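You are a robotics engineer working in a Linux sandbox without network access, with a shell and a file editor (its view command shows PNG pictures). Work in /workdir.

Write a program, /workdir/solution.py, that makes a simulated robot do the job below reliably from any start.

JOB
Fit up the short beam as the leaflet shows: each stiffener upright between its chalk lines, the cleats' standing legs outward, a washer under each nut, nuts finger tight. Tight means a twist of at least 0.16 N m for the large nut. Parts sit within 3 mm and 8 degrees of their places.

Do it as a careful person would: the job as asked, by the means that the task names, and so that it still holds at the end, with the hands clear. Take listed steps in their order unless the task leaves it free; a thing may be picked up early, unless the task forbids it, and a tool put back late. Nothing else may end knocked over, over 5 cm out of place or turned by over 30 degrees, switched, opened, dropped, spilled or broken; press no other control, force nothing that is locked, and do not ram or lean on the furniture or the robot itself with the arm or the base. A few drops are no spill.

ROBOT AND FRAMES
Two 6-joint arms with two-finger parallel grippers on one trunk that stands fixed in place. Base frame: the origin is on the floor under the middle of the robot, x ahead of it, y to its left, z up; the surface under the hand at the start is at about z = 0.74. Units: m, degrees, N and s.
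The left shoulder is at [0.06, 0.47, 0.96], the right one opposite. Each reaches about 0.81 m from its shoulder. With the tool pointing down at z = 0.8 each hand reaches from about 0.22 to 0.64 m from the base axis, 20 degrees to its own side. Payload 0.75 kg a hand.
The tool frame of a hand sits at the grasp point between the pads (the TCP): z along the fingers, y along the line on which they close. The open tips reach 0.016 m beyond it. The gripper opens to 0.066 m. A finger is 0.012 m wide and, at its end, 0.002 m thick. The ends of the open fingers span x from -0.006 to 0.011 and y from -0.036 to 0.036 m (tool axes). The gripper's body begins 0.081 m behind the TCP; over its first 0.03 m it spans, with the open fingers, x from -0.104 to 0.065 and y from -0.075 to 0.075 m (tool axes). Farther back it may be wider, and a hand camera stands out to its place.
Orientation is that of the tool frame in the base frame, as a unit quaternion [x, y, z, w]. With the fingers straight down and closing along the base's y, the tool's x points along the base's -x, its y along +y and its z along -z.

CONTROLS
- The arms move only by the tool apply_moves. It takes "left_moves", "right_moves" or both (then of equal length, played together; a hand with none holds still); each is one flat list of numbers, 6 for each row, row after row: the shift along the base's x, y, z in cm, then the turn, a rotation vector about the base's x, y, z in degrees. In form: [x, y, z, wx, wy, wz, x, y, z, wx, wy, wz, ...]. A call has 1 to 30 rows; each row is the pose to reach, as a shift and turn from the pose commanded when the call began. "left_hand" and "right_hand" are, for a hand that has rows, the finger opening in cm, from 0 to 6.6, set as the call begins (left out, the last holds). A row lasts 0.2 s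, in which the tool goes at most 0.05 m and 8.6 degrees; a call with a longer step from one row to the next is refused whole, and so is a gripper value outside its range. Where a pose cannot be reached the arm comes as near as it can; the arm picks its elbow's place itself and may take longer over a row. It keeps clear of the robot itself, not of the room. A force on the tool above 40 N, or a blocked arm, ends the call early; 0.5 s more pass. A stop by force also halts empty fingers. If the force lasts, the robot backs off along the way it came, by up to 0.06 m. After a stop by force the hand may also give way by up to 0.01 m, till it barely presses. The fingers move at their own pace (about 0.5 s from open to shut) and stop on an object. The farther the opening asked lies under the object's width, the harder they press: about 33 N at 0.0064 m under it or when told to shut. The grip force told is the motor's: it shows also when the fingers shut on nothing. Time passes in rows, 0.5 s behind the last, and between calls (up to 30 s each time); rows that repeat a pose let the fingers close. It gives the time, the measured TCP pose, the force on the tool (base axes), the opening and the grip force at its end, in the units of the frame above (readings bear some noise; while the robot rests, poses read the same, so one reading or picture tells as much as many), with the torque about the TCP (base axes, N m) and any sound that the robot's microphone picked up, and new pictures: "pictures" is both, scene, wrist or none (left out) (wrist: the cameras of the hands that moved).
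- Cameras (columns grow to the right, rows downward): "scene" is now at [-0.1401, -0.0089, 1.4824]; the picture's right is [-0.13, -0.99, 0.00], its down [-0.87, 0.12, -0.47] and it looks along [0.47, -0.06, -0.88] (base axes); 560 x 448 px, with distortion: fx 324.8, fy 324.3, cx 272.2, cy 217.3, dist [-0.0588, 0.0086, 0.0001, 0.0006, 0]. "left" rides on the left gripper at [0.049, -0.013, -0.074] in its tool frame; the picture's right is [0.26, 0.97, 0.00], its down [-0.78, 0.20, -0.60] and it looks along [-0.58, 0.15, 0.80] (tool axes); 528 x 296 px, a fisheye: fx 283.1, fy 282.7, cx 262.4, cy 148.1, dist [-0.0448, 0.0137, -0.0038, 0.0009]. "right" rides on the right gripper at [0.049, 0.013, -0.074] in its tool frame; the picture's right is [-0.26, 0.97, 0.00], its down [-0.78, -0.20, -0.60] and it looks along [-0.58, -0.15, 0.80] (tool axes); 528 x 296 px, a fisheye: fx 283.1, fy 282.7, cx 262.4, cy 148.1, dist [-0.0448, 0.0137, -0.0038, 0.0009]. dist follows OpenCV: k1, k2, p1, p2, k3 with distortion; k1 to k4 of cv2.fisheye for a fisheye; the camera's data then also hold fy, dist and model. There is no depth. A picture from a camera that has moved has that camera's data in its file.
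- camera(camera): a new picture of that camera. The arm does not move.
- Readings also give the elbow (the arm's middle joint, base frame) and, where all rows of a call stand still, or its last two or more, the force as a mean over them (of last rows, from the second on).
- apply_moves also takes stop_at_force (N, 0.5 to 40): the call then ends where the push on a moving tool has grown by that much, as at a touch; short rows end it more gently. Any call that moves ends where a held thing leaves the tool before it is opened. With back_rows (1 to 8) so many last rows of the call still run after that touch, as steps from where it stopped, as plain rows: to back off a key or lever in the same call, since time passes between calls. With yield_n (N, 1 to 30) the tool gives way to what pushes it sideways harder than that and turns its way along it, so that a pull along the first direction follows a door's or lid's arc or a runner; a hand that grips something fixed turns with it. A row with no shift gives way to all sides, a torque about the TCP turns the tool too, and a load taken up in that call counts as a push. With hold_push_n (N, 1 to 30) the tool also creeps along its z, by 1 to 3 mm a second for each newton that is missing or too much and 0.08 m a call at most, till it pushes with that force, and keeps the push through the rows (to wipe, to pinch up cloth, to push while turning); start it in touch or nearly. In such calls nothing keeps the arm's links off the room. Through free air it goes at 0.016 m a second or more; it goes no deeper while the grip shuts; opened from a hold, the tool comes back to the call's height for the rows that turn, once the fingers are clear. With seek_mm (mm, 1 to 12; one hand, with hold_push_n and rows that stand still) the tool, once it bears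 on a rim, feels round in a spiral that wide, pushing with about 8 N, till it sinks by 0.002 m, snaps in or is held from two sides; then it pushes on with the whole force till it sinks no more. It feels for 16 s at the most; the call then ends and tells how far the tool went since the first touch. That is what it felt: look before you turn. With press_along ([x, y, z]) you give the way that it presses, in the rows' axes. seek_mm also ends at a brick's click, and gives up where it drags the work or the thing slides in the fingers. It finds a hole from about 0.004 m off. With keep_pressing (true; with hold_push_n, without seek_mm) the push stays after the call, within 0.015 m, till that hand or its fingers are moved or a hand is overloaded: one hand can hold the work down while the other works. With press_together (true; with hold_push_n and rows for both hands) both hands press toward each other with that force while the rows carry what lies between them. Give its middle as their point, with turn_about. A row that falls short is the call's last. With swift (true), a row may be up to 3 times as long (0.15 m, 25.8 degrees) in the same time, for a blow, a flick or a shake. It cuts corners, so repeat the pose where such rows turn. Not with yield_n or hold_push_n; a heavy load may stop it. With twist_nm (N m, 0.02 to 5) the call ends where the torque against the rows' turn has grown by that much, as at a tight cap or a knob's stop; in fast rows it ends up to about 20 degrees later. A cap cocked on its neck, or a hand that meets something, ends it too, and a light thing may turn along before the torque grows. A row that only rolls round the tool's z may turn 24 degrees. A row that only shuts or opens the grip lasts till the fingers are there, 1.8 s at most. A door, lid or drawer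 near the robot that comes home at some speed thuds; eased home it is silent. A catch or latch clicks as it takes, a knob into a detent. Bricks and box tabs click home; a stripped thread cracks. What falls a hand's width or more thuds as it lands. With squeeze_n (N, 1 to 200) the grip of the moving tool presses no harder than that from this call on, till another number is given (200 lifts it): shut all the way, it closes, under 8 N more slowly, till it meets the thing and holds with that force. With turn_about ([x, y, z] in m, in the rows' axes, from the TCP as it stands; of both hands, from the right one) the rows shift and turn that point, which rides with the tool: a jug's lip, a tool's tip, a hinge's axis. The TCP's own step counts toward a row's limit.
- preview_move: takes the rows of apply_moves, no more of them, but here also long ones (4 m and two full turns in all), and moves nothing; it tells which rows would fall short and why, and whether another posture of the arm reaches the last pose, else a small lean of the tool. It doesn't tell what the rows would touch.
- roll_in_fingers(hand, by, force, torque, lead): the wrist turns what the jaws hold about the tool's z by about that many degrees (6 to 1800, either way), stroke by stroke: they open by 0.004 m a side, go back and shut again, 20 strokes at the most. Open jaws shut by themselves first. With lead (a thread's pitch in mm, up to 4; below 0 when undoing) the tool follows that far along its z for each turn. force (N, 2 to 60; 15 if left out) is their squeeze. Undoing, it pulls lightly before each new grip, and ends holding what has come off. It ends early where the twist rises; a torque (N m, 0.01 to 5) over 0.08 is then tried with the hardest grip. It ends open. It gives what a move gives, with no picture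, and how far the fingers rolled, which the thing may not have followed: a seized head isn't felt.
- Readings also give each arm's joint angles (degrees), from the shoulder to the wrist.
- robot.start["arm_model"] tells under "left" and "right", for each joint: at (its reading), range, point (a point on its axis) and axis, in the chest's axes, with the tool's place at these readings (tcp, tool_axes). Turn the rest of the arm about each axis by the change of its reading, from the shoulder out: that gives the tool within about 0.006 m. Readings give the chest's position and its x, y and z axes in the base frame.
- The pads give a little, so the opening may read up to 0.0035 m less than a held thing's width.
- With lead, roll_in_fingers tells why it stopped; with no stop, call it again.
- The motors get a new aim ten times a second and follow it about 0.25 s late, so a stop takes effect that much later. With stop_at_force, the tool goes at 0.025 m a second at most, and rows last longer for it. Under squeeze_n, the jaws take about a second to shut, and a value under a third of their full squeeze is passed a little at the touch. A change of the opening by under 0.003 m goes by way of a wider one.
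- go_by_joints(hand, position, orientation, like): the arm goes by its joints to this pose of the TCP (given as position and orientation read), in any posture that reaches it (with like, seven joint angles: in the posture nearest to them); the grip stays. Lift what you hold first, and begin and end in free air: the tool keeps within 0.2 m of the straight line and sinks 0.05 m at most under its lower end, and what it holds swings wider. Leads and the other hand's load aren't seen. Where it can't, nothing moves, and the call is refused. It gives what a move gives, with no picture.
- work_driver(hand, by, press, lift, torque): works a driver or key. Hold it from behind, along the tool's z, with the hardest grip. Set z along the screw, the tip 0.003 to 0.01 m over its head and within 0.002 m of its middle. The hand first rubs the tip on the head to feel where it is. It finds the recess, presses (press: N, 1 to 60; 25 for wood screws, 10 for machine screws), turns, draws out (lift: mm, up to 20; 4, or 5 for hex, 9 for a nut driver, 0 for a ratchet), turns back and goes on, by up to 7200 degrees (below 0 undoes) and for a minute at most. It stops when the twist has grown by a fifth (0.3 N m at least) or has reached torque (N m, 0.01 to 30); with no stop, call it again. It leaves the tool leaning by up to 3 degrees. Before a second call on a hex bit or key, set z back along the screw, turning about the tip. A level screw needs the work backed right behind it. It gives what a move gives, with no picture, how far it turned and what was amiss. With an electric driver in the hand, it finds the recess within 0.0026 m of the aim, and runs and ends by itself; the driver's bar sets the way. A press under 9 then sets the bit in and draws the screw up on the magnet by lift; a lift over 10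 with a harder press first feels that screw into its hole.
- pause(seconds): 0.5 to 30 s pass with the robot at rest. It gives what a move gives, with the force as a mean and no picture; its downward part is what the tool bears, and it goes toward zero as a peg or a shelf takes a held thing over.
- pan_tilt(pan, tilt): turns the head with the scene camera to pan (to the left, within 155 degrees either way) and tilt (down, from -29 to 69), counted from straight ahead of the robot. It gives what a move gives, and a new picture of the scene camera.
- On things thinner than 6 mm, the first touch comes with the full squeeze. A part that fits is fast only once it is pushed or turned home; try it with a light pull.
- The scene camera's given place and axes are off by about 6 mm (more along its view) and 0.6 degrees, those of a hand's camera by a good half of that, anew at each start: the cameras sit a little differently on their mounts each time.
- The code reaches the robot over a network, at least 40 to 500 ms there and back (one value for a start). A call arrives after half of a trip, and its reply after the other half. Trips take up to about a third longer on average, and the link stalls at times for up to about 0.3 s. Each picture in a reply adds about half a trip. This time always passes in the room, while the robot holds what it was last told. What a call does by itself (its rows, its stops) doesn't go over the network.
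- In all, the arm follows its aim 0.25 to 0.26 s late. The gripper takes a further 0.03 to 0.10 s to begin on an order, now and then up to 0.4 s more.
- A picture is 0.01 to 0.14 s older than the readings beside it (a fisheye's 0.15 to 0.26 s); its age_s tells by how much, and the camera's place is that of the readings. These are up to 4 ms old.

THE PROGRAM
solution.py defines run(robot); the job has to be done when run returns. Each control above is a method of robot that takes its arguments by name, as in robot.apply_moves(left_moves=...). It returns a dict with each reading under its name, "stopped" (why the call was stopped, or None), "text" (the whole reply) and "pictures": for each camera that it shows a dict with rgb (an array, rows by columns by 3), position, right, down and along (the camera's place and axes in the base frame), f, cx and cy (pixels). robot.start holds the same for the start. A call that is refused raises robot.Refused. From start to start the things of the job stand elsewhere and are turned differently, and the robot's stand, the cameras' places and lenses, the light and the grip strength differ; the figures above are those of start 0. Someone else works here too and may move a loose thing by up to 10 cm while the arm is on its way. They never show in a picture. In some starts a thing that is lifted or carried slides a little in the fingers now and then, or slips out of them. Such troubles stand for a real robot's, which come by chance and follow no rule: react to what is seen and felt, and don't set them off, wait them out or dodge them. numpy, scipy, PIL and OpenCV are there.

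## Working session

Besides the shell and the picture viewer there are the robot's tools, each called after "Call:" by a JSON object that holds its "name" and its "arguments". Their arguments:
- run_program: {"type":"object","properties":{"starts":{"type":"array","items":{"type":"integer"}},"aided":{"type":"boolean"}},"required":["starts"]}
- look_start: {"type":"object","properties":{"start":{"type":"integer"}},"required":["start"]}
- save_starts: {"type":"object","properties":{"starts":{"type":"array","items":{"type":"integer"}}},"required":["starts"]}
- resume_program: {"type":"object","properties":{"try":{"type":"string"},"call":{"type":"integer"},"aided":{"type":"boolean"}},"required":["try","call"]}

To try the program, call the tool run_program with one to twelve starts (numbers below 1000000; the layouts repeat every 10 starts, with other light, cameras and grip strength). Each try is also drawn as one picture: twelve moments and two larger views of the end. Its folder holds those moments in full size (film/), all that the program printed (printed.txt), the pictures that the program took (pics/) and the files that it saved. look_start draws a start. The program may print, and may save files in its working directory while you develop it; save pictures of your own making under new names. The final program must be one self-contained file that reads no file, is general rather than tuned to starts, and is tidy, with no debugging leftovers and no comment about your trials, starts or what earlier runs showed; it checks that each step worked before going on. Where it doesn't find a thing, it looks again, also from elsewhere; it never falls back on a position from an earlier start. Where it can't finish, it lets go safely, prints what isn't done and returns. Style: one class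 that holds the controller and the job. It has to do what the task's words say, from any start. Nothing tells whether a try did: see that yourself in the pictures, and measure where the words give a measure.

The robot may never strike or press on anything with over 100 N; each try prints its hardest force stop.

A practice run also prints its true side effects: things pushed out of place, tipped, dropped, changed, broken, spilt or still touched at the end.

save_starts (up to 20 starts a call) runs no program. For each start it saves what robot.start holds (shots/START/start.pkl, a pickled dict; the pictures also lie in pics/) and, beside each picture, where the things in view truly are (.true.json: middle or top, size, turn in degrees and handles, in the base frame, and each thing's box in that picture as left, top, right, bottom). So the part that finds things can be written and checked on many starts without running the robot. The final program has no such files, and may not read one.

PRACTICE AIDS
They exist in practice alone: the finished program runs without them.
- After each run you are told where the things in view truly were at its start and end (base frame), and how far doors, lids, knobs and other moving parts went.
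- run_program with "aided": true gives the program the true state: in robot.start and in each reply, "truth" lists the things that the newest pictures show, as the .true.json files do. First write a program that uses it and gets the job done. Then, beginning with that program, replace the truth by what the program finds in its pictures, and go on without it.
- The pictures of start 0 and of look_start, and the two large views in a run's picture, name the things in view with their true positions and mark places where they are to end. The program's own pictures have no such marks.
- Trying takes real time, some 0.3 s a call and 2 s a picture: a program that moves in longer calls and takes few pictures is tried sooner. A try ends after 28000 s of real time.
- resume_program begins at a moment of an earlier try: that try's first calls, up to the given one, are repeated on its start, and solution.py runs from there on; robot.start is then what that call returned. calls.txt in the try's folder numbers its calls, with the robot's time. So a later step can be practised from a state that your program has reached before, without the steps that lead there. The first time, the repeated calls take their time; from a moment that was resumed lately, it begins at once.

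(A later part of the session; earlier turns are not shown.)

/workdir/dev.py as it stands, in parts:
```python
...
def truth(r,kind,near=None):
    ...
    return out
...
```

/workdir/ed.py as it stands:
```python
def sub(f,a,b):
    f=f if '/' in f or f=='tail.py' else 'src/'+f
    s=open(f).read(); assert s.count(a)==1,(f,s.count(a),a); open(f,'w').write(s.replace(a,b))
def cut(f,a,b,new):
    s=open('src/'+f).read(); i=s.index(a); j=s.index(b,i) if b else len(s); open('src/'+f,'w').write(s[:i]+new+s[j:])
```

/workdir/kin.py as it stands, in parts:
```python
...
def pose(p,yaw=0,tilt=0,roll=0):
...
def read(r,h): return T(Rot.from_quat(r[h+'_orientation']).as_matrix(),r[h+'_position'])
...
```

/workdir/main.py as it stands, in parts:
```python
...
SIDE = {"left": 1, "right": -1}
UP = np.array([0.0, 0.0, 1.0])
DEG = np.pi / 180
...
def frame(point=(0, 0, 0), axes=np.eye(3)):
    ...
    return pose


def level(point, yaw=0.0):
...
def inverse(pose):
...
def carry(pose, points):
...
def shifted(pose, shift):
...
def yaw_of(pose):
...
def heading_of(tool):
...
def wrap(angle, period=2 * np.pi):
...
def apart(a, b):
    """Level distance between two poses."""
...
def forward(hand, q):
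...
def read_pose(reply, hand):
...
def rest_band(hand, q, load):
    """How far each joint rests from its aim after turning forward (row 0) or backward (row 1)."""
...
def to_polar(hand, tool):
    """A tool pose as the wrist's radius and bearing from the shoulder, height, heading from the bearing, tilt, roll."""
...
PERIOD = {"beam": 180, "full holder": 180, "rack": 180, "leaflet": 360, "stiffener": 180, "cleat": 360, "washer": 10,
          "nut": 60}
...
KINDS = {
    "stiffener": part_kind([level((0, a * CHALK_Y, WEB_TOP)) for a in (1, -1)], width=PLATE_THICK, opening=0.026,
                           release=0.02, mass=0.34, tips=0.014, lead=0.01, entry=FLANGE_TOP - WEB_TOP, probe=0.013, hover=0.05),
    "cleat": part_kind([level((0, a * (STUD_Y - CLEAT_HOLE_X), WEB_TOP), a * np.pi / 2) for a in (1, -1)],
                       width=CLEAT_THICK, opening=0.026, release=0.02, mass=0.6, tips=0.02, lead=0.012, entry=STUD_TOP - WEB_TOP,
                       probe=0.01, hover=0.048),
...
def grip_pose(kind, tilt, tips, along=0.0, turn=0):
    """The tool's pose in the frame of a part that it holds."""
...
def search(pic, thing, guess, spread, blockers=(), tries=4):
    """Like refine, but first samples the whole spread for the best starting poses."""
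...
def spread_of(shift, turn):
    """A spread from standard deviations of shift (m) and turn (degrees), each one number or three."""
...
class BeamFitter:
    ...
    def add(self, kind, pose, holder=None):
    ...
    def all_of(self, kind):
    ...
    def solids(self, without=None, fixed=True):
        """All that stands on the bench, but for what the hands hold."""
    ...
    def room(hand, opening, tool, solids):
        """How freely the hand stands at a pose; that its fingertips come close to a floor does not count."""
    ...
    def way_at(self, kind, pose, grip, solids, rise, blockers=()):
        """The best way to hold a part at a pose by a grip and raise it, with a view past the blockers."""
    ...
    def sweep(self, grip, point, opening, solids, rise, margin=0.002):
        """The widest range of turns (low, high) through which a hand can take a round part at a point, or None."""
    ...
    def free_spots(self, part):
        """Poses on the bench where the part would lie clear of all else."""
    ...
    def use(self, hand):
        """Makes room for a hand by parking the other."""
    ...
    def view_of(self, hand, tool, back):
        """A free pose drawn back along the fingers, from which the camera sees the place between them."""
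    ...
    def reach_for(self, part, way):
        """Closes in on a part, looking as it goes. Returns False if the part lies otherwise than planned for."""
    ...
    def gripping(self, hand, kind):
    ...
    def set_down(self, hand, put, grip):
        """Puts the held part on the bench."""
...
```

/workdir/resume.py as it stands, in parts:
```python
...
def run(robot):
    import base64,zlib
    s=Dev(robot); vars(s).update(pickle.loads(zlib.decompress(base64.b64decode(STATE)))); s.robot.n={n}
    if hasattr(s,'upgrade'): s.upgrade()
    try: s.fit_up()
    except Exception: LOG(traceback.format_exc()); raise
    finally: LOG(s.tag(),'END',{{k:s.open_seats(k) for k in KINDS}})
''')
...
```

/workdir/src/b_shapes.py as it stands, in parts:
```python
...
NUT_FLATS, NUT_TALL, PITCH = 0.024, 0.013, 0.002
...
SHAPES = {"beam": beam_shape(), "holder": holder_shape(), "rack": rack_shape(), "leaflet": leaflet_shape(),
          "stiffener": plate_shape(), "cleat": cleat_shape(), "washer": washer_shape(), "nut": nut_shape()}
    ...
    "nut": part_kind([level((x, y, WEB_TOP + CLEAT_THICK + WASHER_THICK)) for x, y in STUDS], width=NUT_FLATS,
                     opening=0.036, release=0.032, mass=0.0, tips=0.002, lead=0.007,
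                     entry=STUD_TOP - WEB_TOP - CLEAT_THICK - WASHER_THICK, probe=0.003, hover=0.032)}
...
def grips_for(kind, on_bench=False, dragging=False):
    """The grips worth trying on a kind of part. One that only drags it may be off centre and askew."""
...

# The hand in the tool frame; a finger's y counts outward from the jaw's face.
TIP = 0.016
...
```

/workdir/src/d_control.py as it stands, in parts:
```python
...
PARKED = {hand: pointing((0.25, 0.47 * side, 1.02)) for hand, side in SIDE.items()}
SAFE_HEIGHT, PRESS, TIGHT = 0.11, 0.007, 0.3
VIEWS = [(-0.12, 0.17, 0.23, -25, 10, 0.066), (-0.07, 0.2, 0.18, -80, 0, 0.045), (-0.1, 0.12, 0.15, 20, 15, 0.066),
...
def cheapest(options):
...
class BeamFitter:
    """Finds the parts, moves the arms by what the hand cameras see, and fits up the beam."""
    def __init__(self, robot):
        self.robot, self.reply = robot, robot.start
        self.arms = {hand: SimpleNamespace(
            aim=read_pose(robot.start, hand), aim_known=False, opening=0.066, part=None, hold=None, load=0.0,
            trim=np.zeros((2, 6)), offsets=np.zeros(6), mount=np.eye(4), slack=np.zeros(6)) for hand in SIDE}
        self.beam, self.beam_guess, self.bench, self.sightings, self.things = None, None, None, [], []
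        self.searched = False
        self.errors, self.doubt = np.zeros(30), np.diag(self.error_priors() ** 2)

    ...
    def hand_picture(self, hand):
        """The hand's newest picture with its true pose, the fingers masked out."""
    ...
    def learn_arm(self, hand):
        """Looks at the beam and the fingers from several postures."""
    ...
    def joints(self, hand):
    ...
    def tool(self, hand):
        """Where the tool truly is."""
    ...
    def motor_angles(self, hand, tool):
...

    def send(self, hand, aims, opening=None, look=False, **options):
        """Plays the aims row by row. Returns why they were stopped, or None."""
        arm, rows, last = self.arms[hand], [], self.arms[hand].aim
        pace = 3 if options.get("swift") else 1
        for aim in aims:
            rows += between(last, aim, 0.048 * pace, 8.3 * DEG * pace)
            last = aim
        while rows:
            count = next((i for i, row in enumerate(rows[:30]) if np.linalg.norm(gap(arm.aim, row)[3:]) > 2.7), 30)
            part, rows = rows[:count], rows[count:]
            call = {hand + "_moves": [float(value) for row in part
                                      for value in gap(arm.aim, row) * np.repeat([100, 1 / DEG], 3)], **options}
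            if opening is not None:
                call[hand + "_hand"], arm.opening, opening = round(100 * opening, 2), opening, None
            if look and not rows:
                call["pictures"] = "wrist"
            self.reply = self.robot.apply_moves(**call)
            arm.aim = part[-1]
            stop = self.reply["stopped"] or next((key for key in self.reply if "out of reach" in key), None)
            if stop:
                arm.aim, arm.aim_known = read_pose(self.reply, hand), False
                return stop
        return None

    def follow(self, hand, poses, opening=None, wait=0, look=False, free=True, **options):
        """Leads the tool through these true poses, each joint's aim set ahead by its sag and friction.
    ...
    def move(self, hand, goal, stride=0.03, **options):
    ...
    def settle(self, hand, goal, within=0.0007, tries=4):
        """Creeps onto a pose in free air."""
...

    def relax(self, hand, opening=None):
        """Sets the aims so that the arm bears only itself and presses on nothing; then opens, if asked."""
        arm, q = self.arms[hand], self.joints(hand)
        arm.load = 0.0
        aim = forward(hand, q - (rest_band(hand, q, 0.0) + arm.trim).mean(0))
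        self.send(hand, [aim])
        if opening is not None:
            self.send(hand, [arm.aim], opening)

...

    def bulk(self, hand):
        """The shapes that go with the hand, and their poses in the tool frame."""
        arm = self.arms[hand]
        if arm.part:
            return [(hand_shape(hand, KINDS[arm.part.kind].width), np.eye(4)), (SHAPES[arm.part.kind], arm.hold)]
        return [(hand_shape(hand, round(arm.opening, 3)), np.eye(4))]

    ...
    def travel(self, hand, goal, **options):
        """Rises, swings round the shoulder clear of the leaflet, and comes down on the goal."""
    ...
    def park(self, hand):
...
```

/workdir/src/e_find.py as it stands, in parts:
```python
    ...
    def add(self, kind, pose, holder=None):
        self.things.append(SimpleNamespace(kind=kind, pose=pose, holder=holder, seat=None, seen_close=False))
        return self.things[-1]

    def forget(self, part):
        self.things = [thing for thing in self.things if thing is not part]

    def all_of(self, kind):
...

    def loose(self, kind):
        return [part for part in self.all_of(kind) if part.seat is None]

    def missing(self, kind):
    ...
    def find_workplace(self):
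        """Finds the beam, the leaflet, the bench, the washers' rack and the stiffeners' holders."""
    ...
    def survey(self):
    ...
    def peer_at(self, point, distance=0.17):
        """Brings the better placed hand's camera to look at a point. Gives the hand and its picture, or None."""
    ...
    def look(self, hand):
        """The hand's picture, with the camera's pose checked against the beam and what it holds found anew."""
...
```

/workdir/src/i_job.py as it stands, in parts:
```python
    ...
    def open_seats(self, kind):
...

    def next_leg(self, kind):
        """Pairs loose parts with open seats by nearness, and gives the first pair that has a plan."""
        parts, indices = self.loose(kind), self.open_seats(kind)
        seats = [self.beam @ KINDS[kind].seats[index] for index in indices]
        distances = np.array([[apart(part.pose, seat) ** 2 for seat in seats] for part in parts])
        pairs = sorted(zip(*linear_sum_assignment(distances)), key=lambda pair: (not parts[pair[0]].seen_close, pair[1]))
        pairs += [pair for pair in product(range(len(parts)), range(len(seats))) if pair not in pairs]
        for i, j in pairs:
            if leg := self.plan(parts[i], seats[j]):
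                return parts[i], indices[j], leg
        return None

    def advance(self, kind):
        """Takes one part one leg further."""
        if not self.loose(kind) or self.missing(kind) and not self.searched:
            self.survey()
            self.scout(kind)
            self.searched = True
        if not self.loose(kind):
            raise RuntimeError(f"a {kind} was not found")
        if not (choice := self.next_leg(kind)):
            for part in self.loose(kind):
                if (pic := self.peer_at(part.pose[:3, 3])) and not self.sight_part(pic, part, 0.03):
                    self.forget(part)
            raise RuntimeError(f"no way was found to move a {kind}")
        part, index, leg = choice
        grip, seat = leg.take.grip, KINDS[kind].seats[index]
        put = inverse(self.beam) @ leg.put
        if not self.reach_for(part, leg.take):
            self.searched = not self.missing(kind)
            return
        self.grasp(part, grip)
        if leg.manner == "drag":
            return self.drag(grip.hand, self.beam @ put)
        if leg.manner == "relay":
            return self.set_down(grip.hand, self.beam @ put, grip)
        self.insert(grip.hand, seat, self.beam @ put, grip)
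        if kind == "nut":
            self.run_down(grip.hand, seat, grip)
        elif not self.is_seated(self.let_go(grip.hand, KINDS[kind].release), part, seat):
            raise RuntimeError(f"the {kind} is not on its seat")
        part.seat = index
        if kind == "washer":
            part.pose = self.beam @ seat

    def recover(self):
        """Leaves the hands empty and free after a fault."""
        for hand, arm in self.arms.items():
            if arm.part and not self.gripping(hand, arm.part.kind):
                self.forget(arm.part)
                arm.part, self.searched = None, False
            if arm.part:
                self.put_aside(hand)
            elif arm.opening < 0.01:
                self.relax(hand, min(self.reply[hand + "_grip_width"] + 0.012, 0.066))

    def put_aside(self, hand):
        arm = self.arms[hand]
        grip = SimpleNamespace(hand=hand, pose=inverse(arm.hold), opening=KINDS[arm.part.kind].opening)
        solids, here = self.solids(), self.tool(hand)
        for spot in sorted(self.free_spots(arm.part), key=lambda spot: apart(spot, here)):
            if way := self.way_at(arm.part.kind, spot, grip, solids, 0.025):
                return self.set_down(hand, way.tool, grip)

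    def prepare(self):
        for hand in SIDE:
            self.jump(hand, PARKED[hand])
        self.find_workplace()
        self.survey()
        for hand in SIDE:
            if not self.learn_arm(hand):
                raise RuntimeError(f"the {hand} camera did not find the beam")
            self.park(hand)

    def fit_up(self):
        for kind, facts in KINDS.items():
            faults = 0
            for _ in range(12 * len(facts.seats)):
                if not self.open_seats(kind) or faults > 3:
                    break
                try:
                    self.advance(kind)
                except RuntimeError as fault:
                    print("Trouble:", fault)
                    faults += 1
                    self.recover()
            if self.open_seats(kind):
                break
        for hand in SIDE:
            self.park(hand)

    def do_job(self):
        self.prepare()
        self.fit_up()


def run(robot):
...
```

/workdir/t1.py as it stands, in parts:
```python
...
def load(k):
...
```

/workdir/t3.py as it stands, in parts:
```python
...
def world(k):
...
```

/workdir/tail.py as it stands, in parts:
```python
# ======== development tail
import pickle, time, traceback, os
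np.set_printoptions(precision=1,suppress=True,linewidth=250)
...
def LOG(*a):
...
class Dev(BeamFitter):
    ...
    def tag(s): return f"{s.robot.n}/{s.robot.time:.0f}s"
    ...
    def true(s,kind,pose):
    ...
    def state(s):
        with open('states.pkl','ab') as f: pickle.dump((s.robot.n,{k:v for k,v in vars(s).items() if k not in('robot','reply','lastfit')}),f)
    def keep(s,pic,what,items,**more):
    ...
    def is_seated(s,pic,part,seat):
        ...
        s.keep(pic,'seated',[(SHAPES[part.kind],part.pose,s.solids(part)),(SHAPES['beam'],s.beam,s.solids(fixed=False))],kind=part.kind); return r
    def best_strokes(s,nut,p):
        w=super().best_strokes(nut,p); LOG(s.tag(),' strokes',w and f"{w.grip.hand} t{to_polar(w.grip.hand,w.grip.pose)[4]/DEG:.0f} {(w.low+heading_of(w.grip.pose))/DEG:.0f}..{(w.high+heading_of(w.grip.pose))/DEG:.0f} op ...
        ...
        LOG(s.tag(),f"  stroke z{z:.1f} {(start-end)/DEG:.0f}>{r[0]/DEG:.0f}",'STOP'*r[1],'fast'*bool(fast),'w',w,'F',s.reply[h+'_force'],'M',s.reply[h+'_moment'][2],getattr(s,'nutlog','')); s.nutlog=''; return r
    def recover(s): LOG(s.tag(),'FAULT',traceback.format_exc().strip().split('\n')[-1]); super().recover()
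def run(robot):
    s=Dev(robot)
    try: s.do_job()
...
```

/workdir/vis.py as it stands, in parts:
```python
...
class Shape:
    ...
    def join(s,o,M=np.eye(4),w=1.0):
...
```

```bash
cd /workdir && cat t3.py | head -50; cat t1.py
```

```text
from t1 import *
import sys
def world(k):
    pic,r,B=load(k); s=BeamFitter(SimpleNamespace(start=r)); s.beam=B
    locate(pic,B); cover_solids(pic,placed(SHAPES['beam'],B),1); L=find_leaflet(pic,B).pose; cover_solids(pic,placed(SHAPES['leaflet'],L)); s.bench=find_bench(pic,B)
    T=lambda kind,pose: SimpleNamespace(kind=kind,pose=pose,seat=None)
    s.things=[T('leaflet',L),T('rack',shifted(B,(-.175,.105,-.012))@level((0,0,0),np.pi/2))]+[T('holder',shifted(B,(-.145,a*.345,-.012))@level((0,0,0),np.pi/2)) for a in (1,-1)]
    s.things+=[T(NAMES[t['name']],level([*t['centre'][:2],max(t['foot_top_z'][0],.74)],t['yaw']*DEG)) for t in r['truth'] if t['name'] in NAMES]
    return s
if __name__=='__main__':
  for k in map(int,sys.argv[1:]):
    s=world(k); print('L',k%10)
    for kind,facts in KINDS.items():
        parts=[t for t in s.things if t.kind==kind]; seats=[s.beam@x for x in facts.seats]
        I,J=linear_sum_assignment([[apart(p.pose,x)**2 for x in seats] for p in parts]); out=[]
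        for i,j in zip(I,J):
            p=parts[i]; txt=''
            for leg in range(3):
                t0=time.time(); pl=s.plan(p,seats[j])
                if not pl: txt+='NONE '; break
                g=inverse(p.pose)@pl.take.tool
                txt+=f"{pl.manner[0]}{pl.take.grip.hand[0].upper()} c{pl.cost:.1f} t{to_polar(pl.take.grip.hand,pl.take.tool)[4]/DEG:.0f} h{heading_of(pl.take.tool)/DEG:.0f}>{heading_of(pl.put)/DEG:.0f} "+(f"({time.time()-t0:.0f}s) " if time.time()-t0>2 else '')
                if pl.manner=='seat': break
                p.pose=pl.put@inverse(g); txt+=f"@{np.rint(p.pose[:2,3]*1000).astype(int)} "
            p.pose=seats[j]; out.append(txt)
        print('  ',kind[:3],'| '.join(out))
from dev import *
import pickle
def load(k):
    r=pickle.load(open(f'runs/007_start{k}/scene.pkl','rb')); pic=picture(r['pictures']['scene']); th=truth(r,'stiffener')
    return pic,r,level([th[0]['centre'][0]+.145,(th[0]['centre'][1]+th[1]['centre'][1])/2,.752])
def locate(pic,B):
    lever=adjoint(inverse(B)@pic.pose)@spread_of(0.007,0.7)
    f=search(pic,SHAPES['beam'],B,lever); pic.pose=B@inverse(f.pose)@pic.pose; return f
if __name__=='__main__':
  for k in range(20,30):
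    t0=time.time(); pic,r,B=load(k)
    f=find_beam(pic); print(k,B[:2,3]*1000,fmt(f.pose),'%.2f %.2f %d'%(f.share,f.quality,f.size),'%.1fs'%(time.time()-t0),end=' ')
    f=locate(pic,B); print(fmt(inverse(pic.told)@pic.pose),'%.2f %.2f'%(f.share,f.quality))
```

```bash
cd /workdir && cat > t11.py <<'E'
from t3 import *
import main
def world2(k):
    s=world(k); s.things=[t for t in s.things if t.kind not in KINDS]
    for kind,f in KINDS.items():
        for i,seat in enumerate(f.seats): s.add(kind,s.beam@seat).seat=i
    return s
if __name__=='__main__':
  for k in (26,27,28):
    s=world2(k)
    for idx in (0,1,2,3):
      nut=s.all_of('nut')[idx]; solids=s.solids(nut)
      for h in (0,0.011) if (k,idx)==(26,0) else (0,):
        txt=''
        for tips in (0.002,0.005,0.007):
          best=[]
          for hand in SIDE:
            if SIDE[hand]*(1 if idx<2 else -1)<0: continue
            for tilt in (0,10,20,25,30,33,36,40,43,46,50):
                g=SimpleNamespace(hand=hand,pose=grip_pose('nut',tilt,tips))
                t=s.sweep(g,nut.pose[:3,3]+h*UP,0.032,solids,0.004)
                if t: best.append((round((t[1]-t[0])/DEG),tilt,round((t[0]+heading_of(g.pose))/DEG)))
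          txt+=f" tips{tips} {sorted(best)[::-1][:2]}"
        print(k,idx,h,txt,flush=True)
E
python3 t11.py
```

```text
26 0 0  tips0.002 [(2, 46, 2)] tips0.005 [(2, 46, 2)] tips0.007 [(2, 46, 2), (1, 43, 1)]
26 0 0.011  tips0.002 [(10, 40, -10), (8, 43, -5)] tips0.005 [(14, 30, -44), (13, 43, -10)] tips0.007 [(60, 36, -67), (46, 33, -60)]
26 1 0  tips0.002 [(25, 33, -10), (22, 30, -10)] tips0.005 [(26, 36, -11), (26, 33, -11)] tips0.007 [(29, 36, -12), (26, 33, -12)]
26 2 0  tips0.002 [(90, 10, -57), (73, 20, -61)] tips0.005 [(90, 10, -57), (84, 20, -61)] tips0.007 [(154, 10, -56), (83, 20, -60)]
26 3 0  tips0.002 [(325, 0, -140), (171, 10, -138)] tips0.005 [(325, 0, -140), (171, 10, -138)] tips0.007 [(325, 0, -140), (322, 10, -138)]
27 0 0  tips0.002 [(18, 46, 3), (17, 43, 3)] tips0.005 [(18, 46, 3), (18, 33, -5)] tips0.007 [(21, 36, -5), (20, 40, -1)]
27 1 0  tips0.002 [(41, 25, -10), (38, 20, -11)] tips0.005 [(50, 20, -23), (46, 33, -11)] tips0.007 [(66, 10, -69), (50, 20, -23)]
27 2 0  tips0.002 [(53, 20, -40), (51, 30, -45)] tips0.005 [(62, 20, -39), (55, 25, -43)] tips0.007 [(82, 10, -15), (62, 20, -39)]
27 3 0  tips0.002 [(324, 0, -134), (136, 10, -102)] tips0.005 [(324, 0, -134), (135, 10, -101)] tips0.007 [(324, 0, -134), (256, 10, -100)]
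28 0 0  tips0.002 [(34, 36, -2), (34, 30, -6)] tips0.005 [(37, 20, -23), (36, 33, -6)] tips0.007 [(39, 30, -11), (38, 36, -6)]
28 1 0  tips0.002 [(87, 10, -33), (65, 20, -11)] tips0.005 [(86, 10, -33), (77, 20, -23)] tips0.007 [(170, 10, -117), (76, 20, -23)]
28 2 0  tips0.002 [(34, 36, -32), (34, 30, -28)] tips0.005 [(37, 20, -14), (36, 33, -30)] tips0.007 [(39, 30, -28), (38, 36, -32)]
28 3 0  tips0.002 [(87, 10, -54), (65, 20, -54)] tips0.005 [(86, 10, -53), (77, 20, -54)] tips0.007 [(170, 10, -53), (76, 20, -53)]
```

```bash
cd /workdir && cat > src/h_nuts.py <<'E'

    # ------------------------------------------------------------ nuts

    def best_strokes(self, nut, point):
        """The grip that turns a nut at a point furthest in a stroke. Where room is short it also rolls at the ends."""
        solids, options = self.solids(nut), []
        for opening in (KINDS["nut"].opening, KINDS["nut"].release):
            for grip in sorted(grips_for("nut"), key=lambda grip: grip.cost):
                if options and grip.cost / 4 + 0.25 > cheapest(options).cost:
                    break
                if not (turns := self.sweep(grip, point, opening, solids, 0.006, 0.002 - 0.001 * (opening < 0.035))):
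                    continue
                way = SimpleNamespace(grip=grip, opening=opening, turns=turns, low=turns[0], high=turns[1])
                for _ in range(9):
                    free = [self.room(grip.hand, opening, on_nut(way, point, turn), solids) > 0.001
                            for turn in (way.low - DEG, way.high + DEG)] if way.high - way.low < 30 * DEG else (0, 0)
                    way.low, way.high = way.low - free[0] * DEG, way.high + free[1] * DEG
                way.cost = 2 / min(way.high - way.low + turns[1] - turns[0] + 0.01, 8.4) + grip.cost / 4
                options.append(way)
            if options and cheapest(options).cost < 1.2:
                break
        return cheapest(options)

    def sight_nut(self, hand, nut):
        """Measures the nut's height and turn on its stud. Returns whether it is there."""
        pic, seat = self.look(hand), self.seat_of(nut)
        for doubt in (0.0012, 0.005):
            fits = [search(pic, SHAPES["nut"], level((*seat[:2, 3], nut.pose[2, 3]), yaw_of(nut.pose) + turn * DEG),
                           spread_of((0.0004, 0.0004, doubt), (0.7, 0.7, 5)), self.solids(nut), tries=2)
                    for turn in (0, 15, -15, 30)]
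            fit = max(filter(None, fits), key=lambda fit: fit.value, default=None)
            if fit and fit.share > 0.6:
                nut.pose = level(fit.pose[:3, 3], yaw_of(fit.pose))
                return True
        return False

    def find_nut(self, hand, nut):
        """Like sight_nut, but with a second look from further back; a nut that has gone is a fault."""
        if not self.sight_nut(hand, nut):
            here = self.tool(hand)
            self.move(hand, self.view_of(hand, here, 0.03), 0.012, look=True)
            if not self.sight_nut(hand, nut):
                self.forget(nut)
                raise RuntimeError("a nut is not on its stud")
            self.move(hand, here, 0.008)

    def twist_felt(self, hand):
        """The torque with which a nut holds against the hand, from the wrist's last joint."""
        along = read_pose(self.reply, hand)[:3, 2]
        return (np.dot(self.reply[hand + "_moment"], -along) - WRIST_FRICTION) / -along[2]

    def stroke(self, nut, way, start, end, step, press=0.0):
        """Turns the gripped nut clockwise, following its thread."""
        hand, top = way.grip.hand, nut.pose[:3, 3] - press * UP
        poses = [on_nut(way, top - PITCH * (start - turn) / (2 * np.pi) * UP, turn)
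                 for turn in np.linspace(start, end, int(np.ceil((start - end) / step)) + 1)[1:]]
        before = yaw_of(self.tool(hand) @ inverse(way.grip.pose))
        stop = self.follow(hand, poses, free=False, twist_nm=TIGHT + 0.1, swift=step > 8 * DEG)
        turned = (before - yaw_of(self.tool(hand) @ inverse(way.grip.pose)) + 0.3) % (2 * np.pi) - 0.3
        nut.pose = level(nut.pose[:3, 3] - PITCH * turned / (2 * np.pi) * UP, yaw_of(nut.pose) - turned)
        return stop

    def tighten(self, nut, way, start):
        """Turns the gripped nut in small steps till it holds hard. Gives the turn reached and whether it did."""
        hand, turn, felt = way.grip.hand, start, 0.0
        while turn > way.low + DEG:
            end = max(turn - np.clip((TIGHT + 0.05 - felt) / 0.033, 3, 8) * DEG, way.low)
            stop, turn = self.stroke(nut, way, turn, end, 4 * DEG), end
            felt = self.twist_felt(hand)
            if stop or felt > TIGHT:
                return turn, True
        return turn, False

    def start_nut(self, hand, index, grip):
        """Turns the nut that was just set on a stud as far as the hand can, pressing, and lets it go."""
        arm, facts = self.arms[hand], KINDS["nut"]
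        nut, now = arm.part, yaw_of(self.tool(hand) @ inverse(grip.pose))
        nut.seat = index
        nut.pose = level(self.seat_of(nut)[:3, 3] + (facts.entry - facts.probe) * UP, now)
        low, high = self.sweep(grip, nut.pose[:3, 3], facts.release, self.solids(nut), 0.006) or (now, now)
        low, arm.part = now - (now - low + 0.2) % (2 * np.pi) + 0.2, None
        if low < now - DEG:
            way = SimpleNamespace(grip=grip, turns=(low, now))
            self.stroke(nut, way, now, max(low, now - 5.5), 7.5 * DEG, PRESS)
        self.relax(hand, facts.release)

    def run_down(self, nut):
        """Runs a nut down its stud, stroke by stroke, till it holds hard twice without giving way."""
        facts, way, planned_at, unseen, firm, idle = KINDS["nut"], None, np.inf, np.inf, False, 0.0
        lowest = height = nut.pose[2, 3] - self.seat_of(nut)[2, 3]
        while idle < 4 * np.pi:
            if not way or height < planned_at - 0.002:
                way = self.best_strokes(nut, self.seat_of(nut)[:3, 3])
                planned_at = -np.inf if way and way.cost < 1.2 or height < 0.003 else height
                if planned_at > 0:
                    way = self.best_strokes(nut, nut.pose[:3, 3] - 0.002 * UP)
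                if not way:
                    raise RuntimeError("no hand can turn a nut")
                hand, now, unseen = way.grip.hand, way.turns[1], np.inf
                self.use(hand)
                self.travel(hand, shifted(on_nut(way, nut.pose[:3, 3], now), 0.015 * UP), opening=way.opening)
                wide = way.high - way.low > 75 * DEG
                step = (20 if way.high - way.low > 2 and way.grip.cost < 0.1 else 7.5) * DEG
            start = way.high - (way.high - yaw_of(nut.pose)) % (60 * DEG) * wide
            back = [on_nut(way, nut.pose[:3, 3], turn) for turn in np.linspace(now, start, int(abs(start - now) / step) + 2)]
            self.follow(hand, back, way.opening, wait=2, look=bool(unseen > 2), swift=step > 8 * DEG)
            if unseen > 2:
                self.find_nut(hand, nut)
                unseen, height = 0.0, nut.pose[2, 3] - self.seat_of(nut)[2, 3]
                if firm > 1 and height < 0.0012 and wrap(gripped_at - yaw_of(nut.pose), 60 * DEG) < 6 * DEG:
                    nut.tight = True
                    return self.move(hand, self.view_of(hand, self.tool(hand), 0.025), 0.012)
                if height < lowest - 0.0005:
                    lowest, idle = height, 0.0
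                start += wrap(yaw_of(nut.pose) - start, 60 * DEG) * wide
                start -= 60 * DEG * (start > way.high + 3 * DEG)
            self.settle(hand, on_nut(way, nut.pose[:3, 3], start), 0.0012, 2)
            self.send(hand, [self.arms[hand].aim], 0.0)
            if not self.gripping(hand, "nut"):
                raise RuntimeError("the fingers missed a nut")
            gripped_at, press = yaw_of(nut.pose), PRESS * (height > facts.entry - facts.probe - 0.002)
            if height < 0.0008 or firm:
                now, hard = self.tighten(nut, way, start)
            else:
                now = max(way.low, start - (height - 0.0003) / PITCH * 2 * np.pi)
                hard = bool(self.stroke(nut, way, start, now, 7.5 * DEG if press else step, press))
            if hard or press:
                self.relax(hand, way.opening)
                now = start - (gripped_at - yaw_of(nut.pose) + 0.3) % (2 * np.pi) + 0.3
            if not self.arms[hand].aim_known:
                self.jump(hand, on_nut(way, nut.pose[:3, 3], now))
            firm, height = (firm + 1) * hard, nut.pose[2, 3] - self.seat_of(nut)[2, 3]
            unseen, idle = np.inf if hard else unseen + start - now, idle + max(start - now, 0.5 * hard)
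        raise RuntimeError("a nut does not run down tight")
E
python3 - <<'E'
from ed import *
sub('d_control.py','SAFE_HEIGHT, PRESS, TIGHT = 0.11, 0.007, 0.3','SAFE_HEIGHT, PRESS = 0.11, 0.006\nTIGHT, WRIST_FRICTION = 0.24, 0.03')
sub('d_control.py','''                arm.aim, arm.aim_known = read_pose(self.reply, hand), False
                return stop
''','''                arm.aim, arm.aim_known = self.resting_aim(hand, self.joints(hand)), False
                return stop
''')
sub('d_control.py','''    def send(self''','''    def resting_aim(self, hand, q):
        """The aim at which the arm rests at these angles; after a stop the robot sets about the same."""
        return forward(hand, q - rest_band(hand, q, self.arms[hand].load).mean(0))

    def send(self''')
cut('d_control.py','    def relax','    def bulk','''    def relax(self, hand, opening):
        """Lets the arm bear only itself and press on nothing, then opens the fingers."""
        arm = self.arms[hand]
        arm.load = 0.0
        self.send(hand, [self.resting_aim(hand, self.joints(hand))])
        self.send(hand, [arm.aim], opening)

    def jump(self, hand, goal):
        """Goes to a pose by the joints, after which the arm's aim is known exactly."""
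        arm, aim = self.arms[hand], self.resting_aim(hand, self.motor_angles(hand, goal))
        self.reply = self.robot.go_by_joints(hand=hand, position=aim[:3, 3].tolist(),
                                             orientation=Rotation.from_matrix(aim[:3, :3]).as_quat().tolist(),
                                             like=list(self.reply[hand + "_joint angles"]))
        arm.aim_known = not self.reply["stopped"]
        arm.aim = aim if arm.aim_known else self.resting_aim(hand, self.joints(hand))

''')
sub('d_control.py','''    def send(self, hand, aims, opening=None, look=False, **options):''','''    def send(self, hand, aims, opening=None, look=False, swift=False, **options):''')
sub('d_control.py','''        pace = 3 if options.get("swift") else 1
''','''        pace, options = (3, {**options, "swift": True}) if swift else (1, options)
''')
sub('b_shapes.py','mass=0.0, tips=0.002,','mass=0.0, tips=0.0035,')
sub('b_shapes.py','''# The hand in the tool frame;''','''def on_nut(way, point, turn):
    """The tool's pose on a nut at a point. Beyond the way's plain turns it rolls about its own z instead."""
    grip, plain = way.grip.pose, np.clip(turn, *way.turns)
    middle = frame(carry(inverse(grip), NUT_TALL / 2 * UP))
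    return level(point, plain) @ grip @ middle @ level((0, 0, 0), (turn - plain) / grip[2, 2]) @ inverse(middle)


# The hand in the tool frame;''')
sub('e_find.py','seat=None, seen_close=False))','seat=None, seen_close=False,\n                                           tight=False))')
sub('e_find.py','''    def loose(self''','''    def seat_of(self, part):
        return self.beam @ KINDS[part.kind].seats[part.seat]

    def loose(self''')
sub('i_job.py','''        """Takes one part one leg further."""
''','''        """Takes one part one leg further."""
        if kind == "nut" and (started := [nut for nut in self.all_of(kind) if nut.seat is not None and not nut.tight]):
            return self.run_down(started[0])
''')
sub('i_job.py','''            self.run_down(grip.hand, seat, grip)
        elif not''','''            return self.start_nut(grip.hand, index, grip)
        if not''')
sub('i_job.py','''    def next_leg(''','''    def undone(self, kind):
        """How many seats of a kind still lack their part, or their nut's last turn."""
        return len(KINDS[kind].seats) - sum(part.seat is not None and (kind != "nut" or part.tight)
                                            for part in self.all_of(kind))

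    def next_leg(''')
sub('i_job.py','if not self.open_seats(kind) or faults','if not self.undone(kind) or faults')
sub('i_job.py','            if self.open_seats(kind):\n','            if self.undone(kind):\n')
s=open('tail.py').read(); a=s.index('    def best_strokes'); b=s.index('    def recover')
s=s[:a]+'''    def upgrade(s):
        for t in s.things: vars(t).setdefault('tight',False)
    def best_strokes(s,nut,p):
        t=time.process_time(); w=super().best_strokes(nut,p); LOG(s.tag(),' strokes',w and f"{w.grip.hand} t{to_polar(w.grip.hand,w.grip.pose)[4]/DEG:.0f} {(np.array([w.low,*w.turns,w.high])+heading_of(w.grip.pose))/DEG} op{w.opening} {time.process_time()-t:.0f}s"); return w
    def sight_nut(s,h,nut):
        b=nut.pose; r=super().sight_nut(h,nut); LOG(s.tag(),f"  nut {r} z{(nut.pose-s.seat_of(nut))[2,3]*1000:.1f} d{(nut.pose-b)[:3,3]*1000} {wrap(yaw_of(nut.pose)-yaw_of(b),60*DEG)/DEG:.0f}",s.true('nut',nut.pose).split(']')[-1],'|',' '.join(getattr(s,'sk',[]))); s.sk=[]
        s.keep(s.hand_picture(h),'nut',[(SHAPES['nut'],nut.pose,s.solids(nut))],guess=b); return r
    def stroke(s,nut,way,start,end,step,press=0.0):
        h=way.grip.hand; y=s.true('nut',nut.pose).split()[-2:-1]; r=super().stroke(nut,way,start,end,step,press); y2=s.true('nut',nut.pose).split()[-2:-1]
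        d=f"{(float(y[0][1:])-float(y2[0][1:])+20)%360-20:.0f}" if y and y2 else ''
        s.sk=getattr(s,'sk',[])+[f"{(start-end)/DEG:.0f}>{d}:{s.twist_felt(h)*100:.0f}"+'!'*bool(r)]; return r
    def tighten(s,*a): s.sk=getattr(s,'sk',[])+['T']; return super().tighten(*a)
'''+s[b:]
s=s.replace("{k:s.open_seats(k) for k in KINDS}","{k:s.undone(k) for k in KINDS}")
open('tail.py','w').write(s)
E
sed -i 's/s.open_seats(k)/s.undone(k)/' resume.py; ./mk.sh; cat > t12.py <<'E'
from t11 import *
for k in (26,27,28,29):
    s=world2(k)
    for idx in range(4):
        nut=s.all_of('nut')[idx]; t=time.time(); w=s.best_strokes(nut,nut.pose[:3,3])
        print(k,idx,w and f"{w.grip.hand} t{to_polar(w.grip.hand,w.grip.pose)[4]/DEG:.0f} {(np.array([w.low,*w.turns,w.high])+heading_of(w.grip.pose))/DEG} op{w.opening} c{w.cost:.1f} {time.time()-t:.0f}s", [round(heading_of(on_nut(w,nut.pose[:3,3],u))/DEG) for u in (w.low,w.high)])
E
python3 t12.py
```

```text
26 0 left t46 [ 1.3  1.3  4.3 13.3] op0.032 c7.7 1s [1, 13]
26 1 left t36 [-12.6 -10.6  17.4  17.4] op0.032 c2.2 2s [-13, 17]
26 2 right t10 [-56.7 -56.7  21.3  21.3] op0.036 c0.7 1s [-57, 21]
26 3 right t0 [-139.5 -139.5  185.5  185.5] op0.036 c0.2 0s [-140, -175]
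27 0 left t33 [-7.3 -7.3 12.7 21.7] op0.032 c2.5 1s [-7, 22]
27 1 left t10 [-70.1 -70.1  -2.1  -2.1] op0.032 c0.9 1s [-70, -2]
27 2 right t-20 [139.6 139.6 190.6 190.6] op0.036 c1.2 0s [140, -169]
27 3 right t0 [-134. -134.  190.  190.] op0.036 c0.2 0s [-134, -170]
28 0 left t25 [-13.6 -13.6  23.4  23.4] op0.032 c1.6 1s [-14, 23]
28 1 left t10 [-21.3 -21.3  52.7  52.7] op0.036 c0.8 1s [-21, 53]
28 2 right t25 [-23.4 -23.4  13.6  13.6] op0.032 c1.6 1s [-23, 14]
28 3 right t10 [-52.7 -52.7  21.3  21.3] op0.036 c0.8 1s [-53, 21]
29 0 left t0 [-192.2 -192.2  131.8  131.8] op0.036 c0.2 0s [168, 132]
29 1 left t0 [-196.6 -196.6  128.4  128.4] op0.036 c0.2 0s [163, 128]
29 2 right t0 [-123.4 -123.4  200.6  200.6] op0.036 c0.2 0s [-123, -159]
29 3 right t0 [-119.7 -119.7  204.3  204.3] op0.036 c0.2 0s [-120, -156]
```

```bash
cd /workdir && python3 - <<'E'
from ed import *
sub('h_nuts.py','for _ in range(9):','for _ in range(12):')
cut('i_job.py','    def recover(','    def put_aside','''    def recover(self):
        """Leaves the hands empty and open after a fault."""
        for hand, arm in self.arms.items():
            if arm.part and not self.gripping(hand, arm.part.kind):
                self.forget(arm.part)
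                arm.part = None
            if arm.part:
                self.put_aside(hand)
            elif arm.opening < 0.01:
                self.relax(hand, min(self.reply[hand + "_grip_width"] + 0.012, 0.066))

''')
cut('i_job.py','    def put_aside',None,'''    def put_aside(self, hand):
        arm = self.arms[hand]
        grip = SimpleNamespace(hand=hand, pose=inverse(arm.hold), opening=KINDS[arm.part.kind].opening)
        solids, here = self.solids(), self.tool(hand)
        for spot in sorted(self.free_spots(arm.part), key=lambda spot: apart(spot, here)):
            if way := self.way_at(arm.part.kind, spot, grip, solids, 0.025):
                return self.set_down(hand, way.tool, grip)
        raise RuntimeError(f"there is no room to put the {arm.part.kind} down")

    def inspect(self):
        """Looks once more at the stiffeners, which nothing holds in their places."""
        for part in self.all_of("stiffener"):
            pic = self.peer_at(self.seat_of(part)[:3, 3] + 0.02 * UP, 0.11)
            if pic and not self.is_seated(pic, part, KINDS["stiffener"].seats[part.seat]):
                part.seat = None
                raise RuntimeError("a stiffener has left its place")
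        self.inspected = True

    def prepare(self):
        for hand in SIDE:
            self.jump(hand, PARKED[hand])
        self.find_workplace()
        self.survey()
        for hand in SIDE:
            if not self.learn_arm(hand):
                raise RuntimeError(f"the {hand} camera did not find the beam")
            self.park(hand)

    def fit_up(self):
        """Works through the leaflet's steps; gives up after several faults or many moves without headway."""
        fewest, patience = np.inf, 0
        while not self.inspected:
            if (left := sum(map(self.undone, KINDS))) < fewest:
                fewest, patience = left, 24
            if (patience := patience - 1) < 0:
                return
            try:
                self.recover()
                kind = next(filter(self.undone, KINDS), None)
                self.advance(kind) if kind else self.inspect()
            except self.faults as fault:
                print("Trouble:", fault)
                patience -= 3

    def withdraw(self):
        self.recover()
        for hand in SIDE:
            self.park(hand)

    def do_job(self):
        for steps in ((self.prepare, self.fit_up), (self.withdraw,)):
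            try:
                for step in steps:
                    step()
            except self.faults as fault:
                print("Stopped:", fault)
        left = [f"{count} x {kind}" for kind in KINDS if (count := self.undone(kind))]
        print("Not done: " + ", ".join(left) if left else "The beam is fitted up.")


def run(robot):
    BeamFitter(robot).do_job()
''')
sub('d_control.py','        self.searched = False\n','        self.searched, self.inspected = False, False\n        self.faults = RuntimeError, ValueError, cv2.error, robot.Refused\n')
sub('e_find.py','''        self.things = [thing for thing in self.things if thing is not part]
''','''        self.things, self.searched = [thing for thing in self.things if thing is not part], False
''')
sub('i_job.py','''        if not self.reach_for(part, leg.take):
            self.searched = not self.missing(kind)
            return
''','''        if not self.reach_for(part, leg.take):
            return None
''')
sub('tail.py',"if k not in('robot','reply','lastfit')","if k not in('robot','reply','lastfit','faults','bf')")
sub('tail.py',"""    def recover(s): LOG(s.tag(),'FAULT',traceback.format_exc().strip().split('\\n')[-1]); super().recover()
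""","""def print(*a,**k):
    import builtins
    builtins.print(*a,**k)
    if 'file' not in k: LOG('PRINT',*a,*([traceback.format_exc()] if sys.exc_info()[0] not in (None,RuntimeError) else []))
""")
sub('tail.py','import pickle, time, traceback, os','import pickle, time, traceback, os, sys')
sub('t3.py','SimpleNamespace(start=r)','SimpleNamespace(start=r,Refused=OSError)')
E
sed -i 's/try: s.fit_up()/s.prepare=lambda: None\n    try: s.do_job()/' resume.py; ./mk.sh
cat > t13.py <<'E'
from t1 import *
import sys,glob
from rec import loadlog
def scenes():
    for k in range(20,30): yield k,pickle.load(open(f'runs/007_start{k}/scene.pkl','rb'))
    for f in sorted(glob.glob('runs/*/log.pkl')):
        if int(f[5:8])<9: continue
        h=open(f,'rb'); L=[]
        try:
            for i in range(6): L.append(pickle.load(h))
        except EOFError: continue
        if L[3][0]=='pan_tilt':
            r=dict(L[3][2]); r['truth']=L[0][2].get('truth') or r.get('truth')
            for p in r['pictures'].values(): p['rgb']=cv2.imdecode(np.frombuffer(p.pop('png'),np.uint8),1)[:,:,::-1].copy()
            r['truth']=L[3][2].get('truth',[]); yield f[5:-8],r
def test(k,r,draw=False):
    t0=time.time(); s=BeamFitter(SimpleNamespace(start=r,Refused=OSError,pan_tilt=lambda **k:r,camera=lambda **k:r)); s.park=lambda h:None
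    s.find_workplace(); s.survey(); out=''
    for kind in KINDS:
        T=truth(r,kind)
        if not T: out+=f" {kind[:3]}{len(s.all_of(kind))}"; continue
        d=np.array([[np.linalg.norm(p.pose[:2,3]-t['centre'][:2]) for t in T] for p in s.all_of(kind)]).reshape(-1,len(T)); I,J=linear_sum_assignment(d)
        out+=f" {kind[:3]}"+','.join(f"{d[i,j]*1000:.0f}"+(f"y{e:.0f}" if abs(e:=wrap(yaw_of(s.all_of(kind)[i].pose)/DEG-T[j]['yaw'],PERIOD[kind]))>8 and kind!='washer' else '') for i,j in zip(I,J))+'-'*s.missing(kind)
    print(k,out,'leaf',len(s.all_of('leaflet')),'%.0fs'%(time.time()-t0),flush=True)
    return s
if __name__=='__main__':
    for k,r in scenes():
        if len(sys.argv)<2 or any(a in str(k) for a in sys.argv[1:]): test(k,r)
E
python3 t13.py
```

```text
20  sti5,9 cle9,6 was8,8,8,7 nut6y-17,6,9y-11,8 leaf 1 13s
21  sti3,2 cle4,4 was1,1,1,0 nut2,1y30,1,2y-18 leaf 1 9s
22  sti9,11 cle14,8 was10,10,10,10 nut10y-15,10,10,9y-11 leaf 1 9s
23  sti3,11 cle6,12 was4,5,6,7 nut7y15,8,6,9 leaf 1 10s
24  sti7,13 cle5,10 was8,8,9,9 nut10,12,9,6 leaf 1 11s
25  sti9,10 cle11,10 was10,10,10,10 nut10y15,11,10y27- leaf 1 10s
26  sti8,13 cle13,10 was10,10,10,10 nut9y-17,11y-15,10y9,9y12 leaf 1 10s
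27  sti5,5 cle5,69y-175 was5,5,5,5 nut2,4,4y16- leaf 1 9s
28  sti14,14 cle14,15 was14,14,14,14 nut15y12,15,13y-14,12 leaf 1 7s
29  sti7,7 cle14,9 was8,9,9,9 nut7,9,8,8y-11 leaf 1 12s
009_start33  sti5,14 cle15,6 was12,12,11,11 nut9y15,8,7,10y-11 leaf 1 13sTraceback (most recent call last):
  File "<stdin>", line 96, in <module>
  File "/workdir/ed.py", line 3, in sub
    s=open(f).read(); assert s.count(a)==1,(f,s.count(a),a); open(f,'w').write(s.replace(a,b))
      ~~~~^^^
FileNotFoundError: [Errno 2] No such file or directory: 'src/t3.py'
```

```bash
cd /workdir; ls; wc -l src/*.py main.py solution.py; ls runs
```

```text
__pycache__
a.txt
b.txt
ba.py
build.sh
cal1.pkl
cal1.py
cal2.py
cal3.pkl
cal3.py
cal4.py
dev.py
ed.py
extra.py
fin1.py
fin2.py
fr1.py
geo.py
kin.py
lk.py
main.py
mk.sh
mont.py
pics
rec.py
resume.py
runs
shots
sl.sh
solution.py
src
src_old
src_old2
start0
t1.py
t10.py
t11.py
t12.py
t13.py
t2.py
t3.py
t4.py
t5.py
t6.py
t7.py
t8.py
t9.py
tail.py
up.py
v
vis.py
   212 src/a_base.py
   294 src/b_shapes.py
   309 src/c_vision.py
   272 src/d_control.py
   159 src/e_find.py
   174 src/f_plan.py
   161 src/g_handle.py
   134 src/h_nuts.py
   131 src/i_job.py
  1846 main.py
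  1947 solution.py
  5639 total
002_start1
003_start0
004_start0
004_start8
005_start0
006_start0
007_start20
007_start21
007_start22
007_start23
007_start24
007_start25
007_start26
007_start27
007_start28
007_start29
008_start8
009_start33
010_start33
011_start33
012_start33
```

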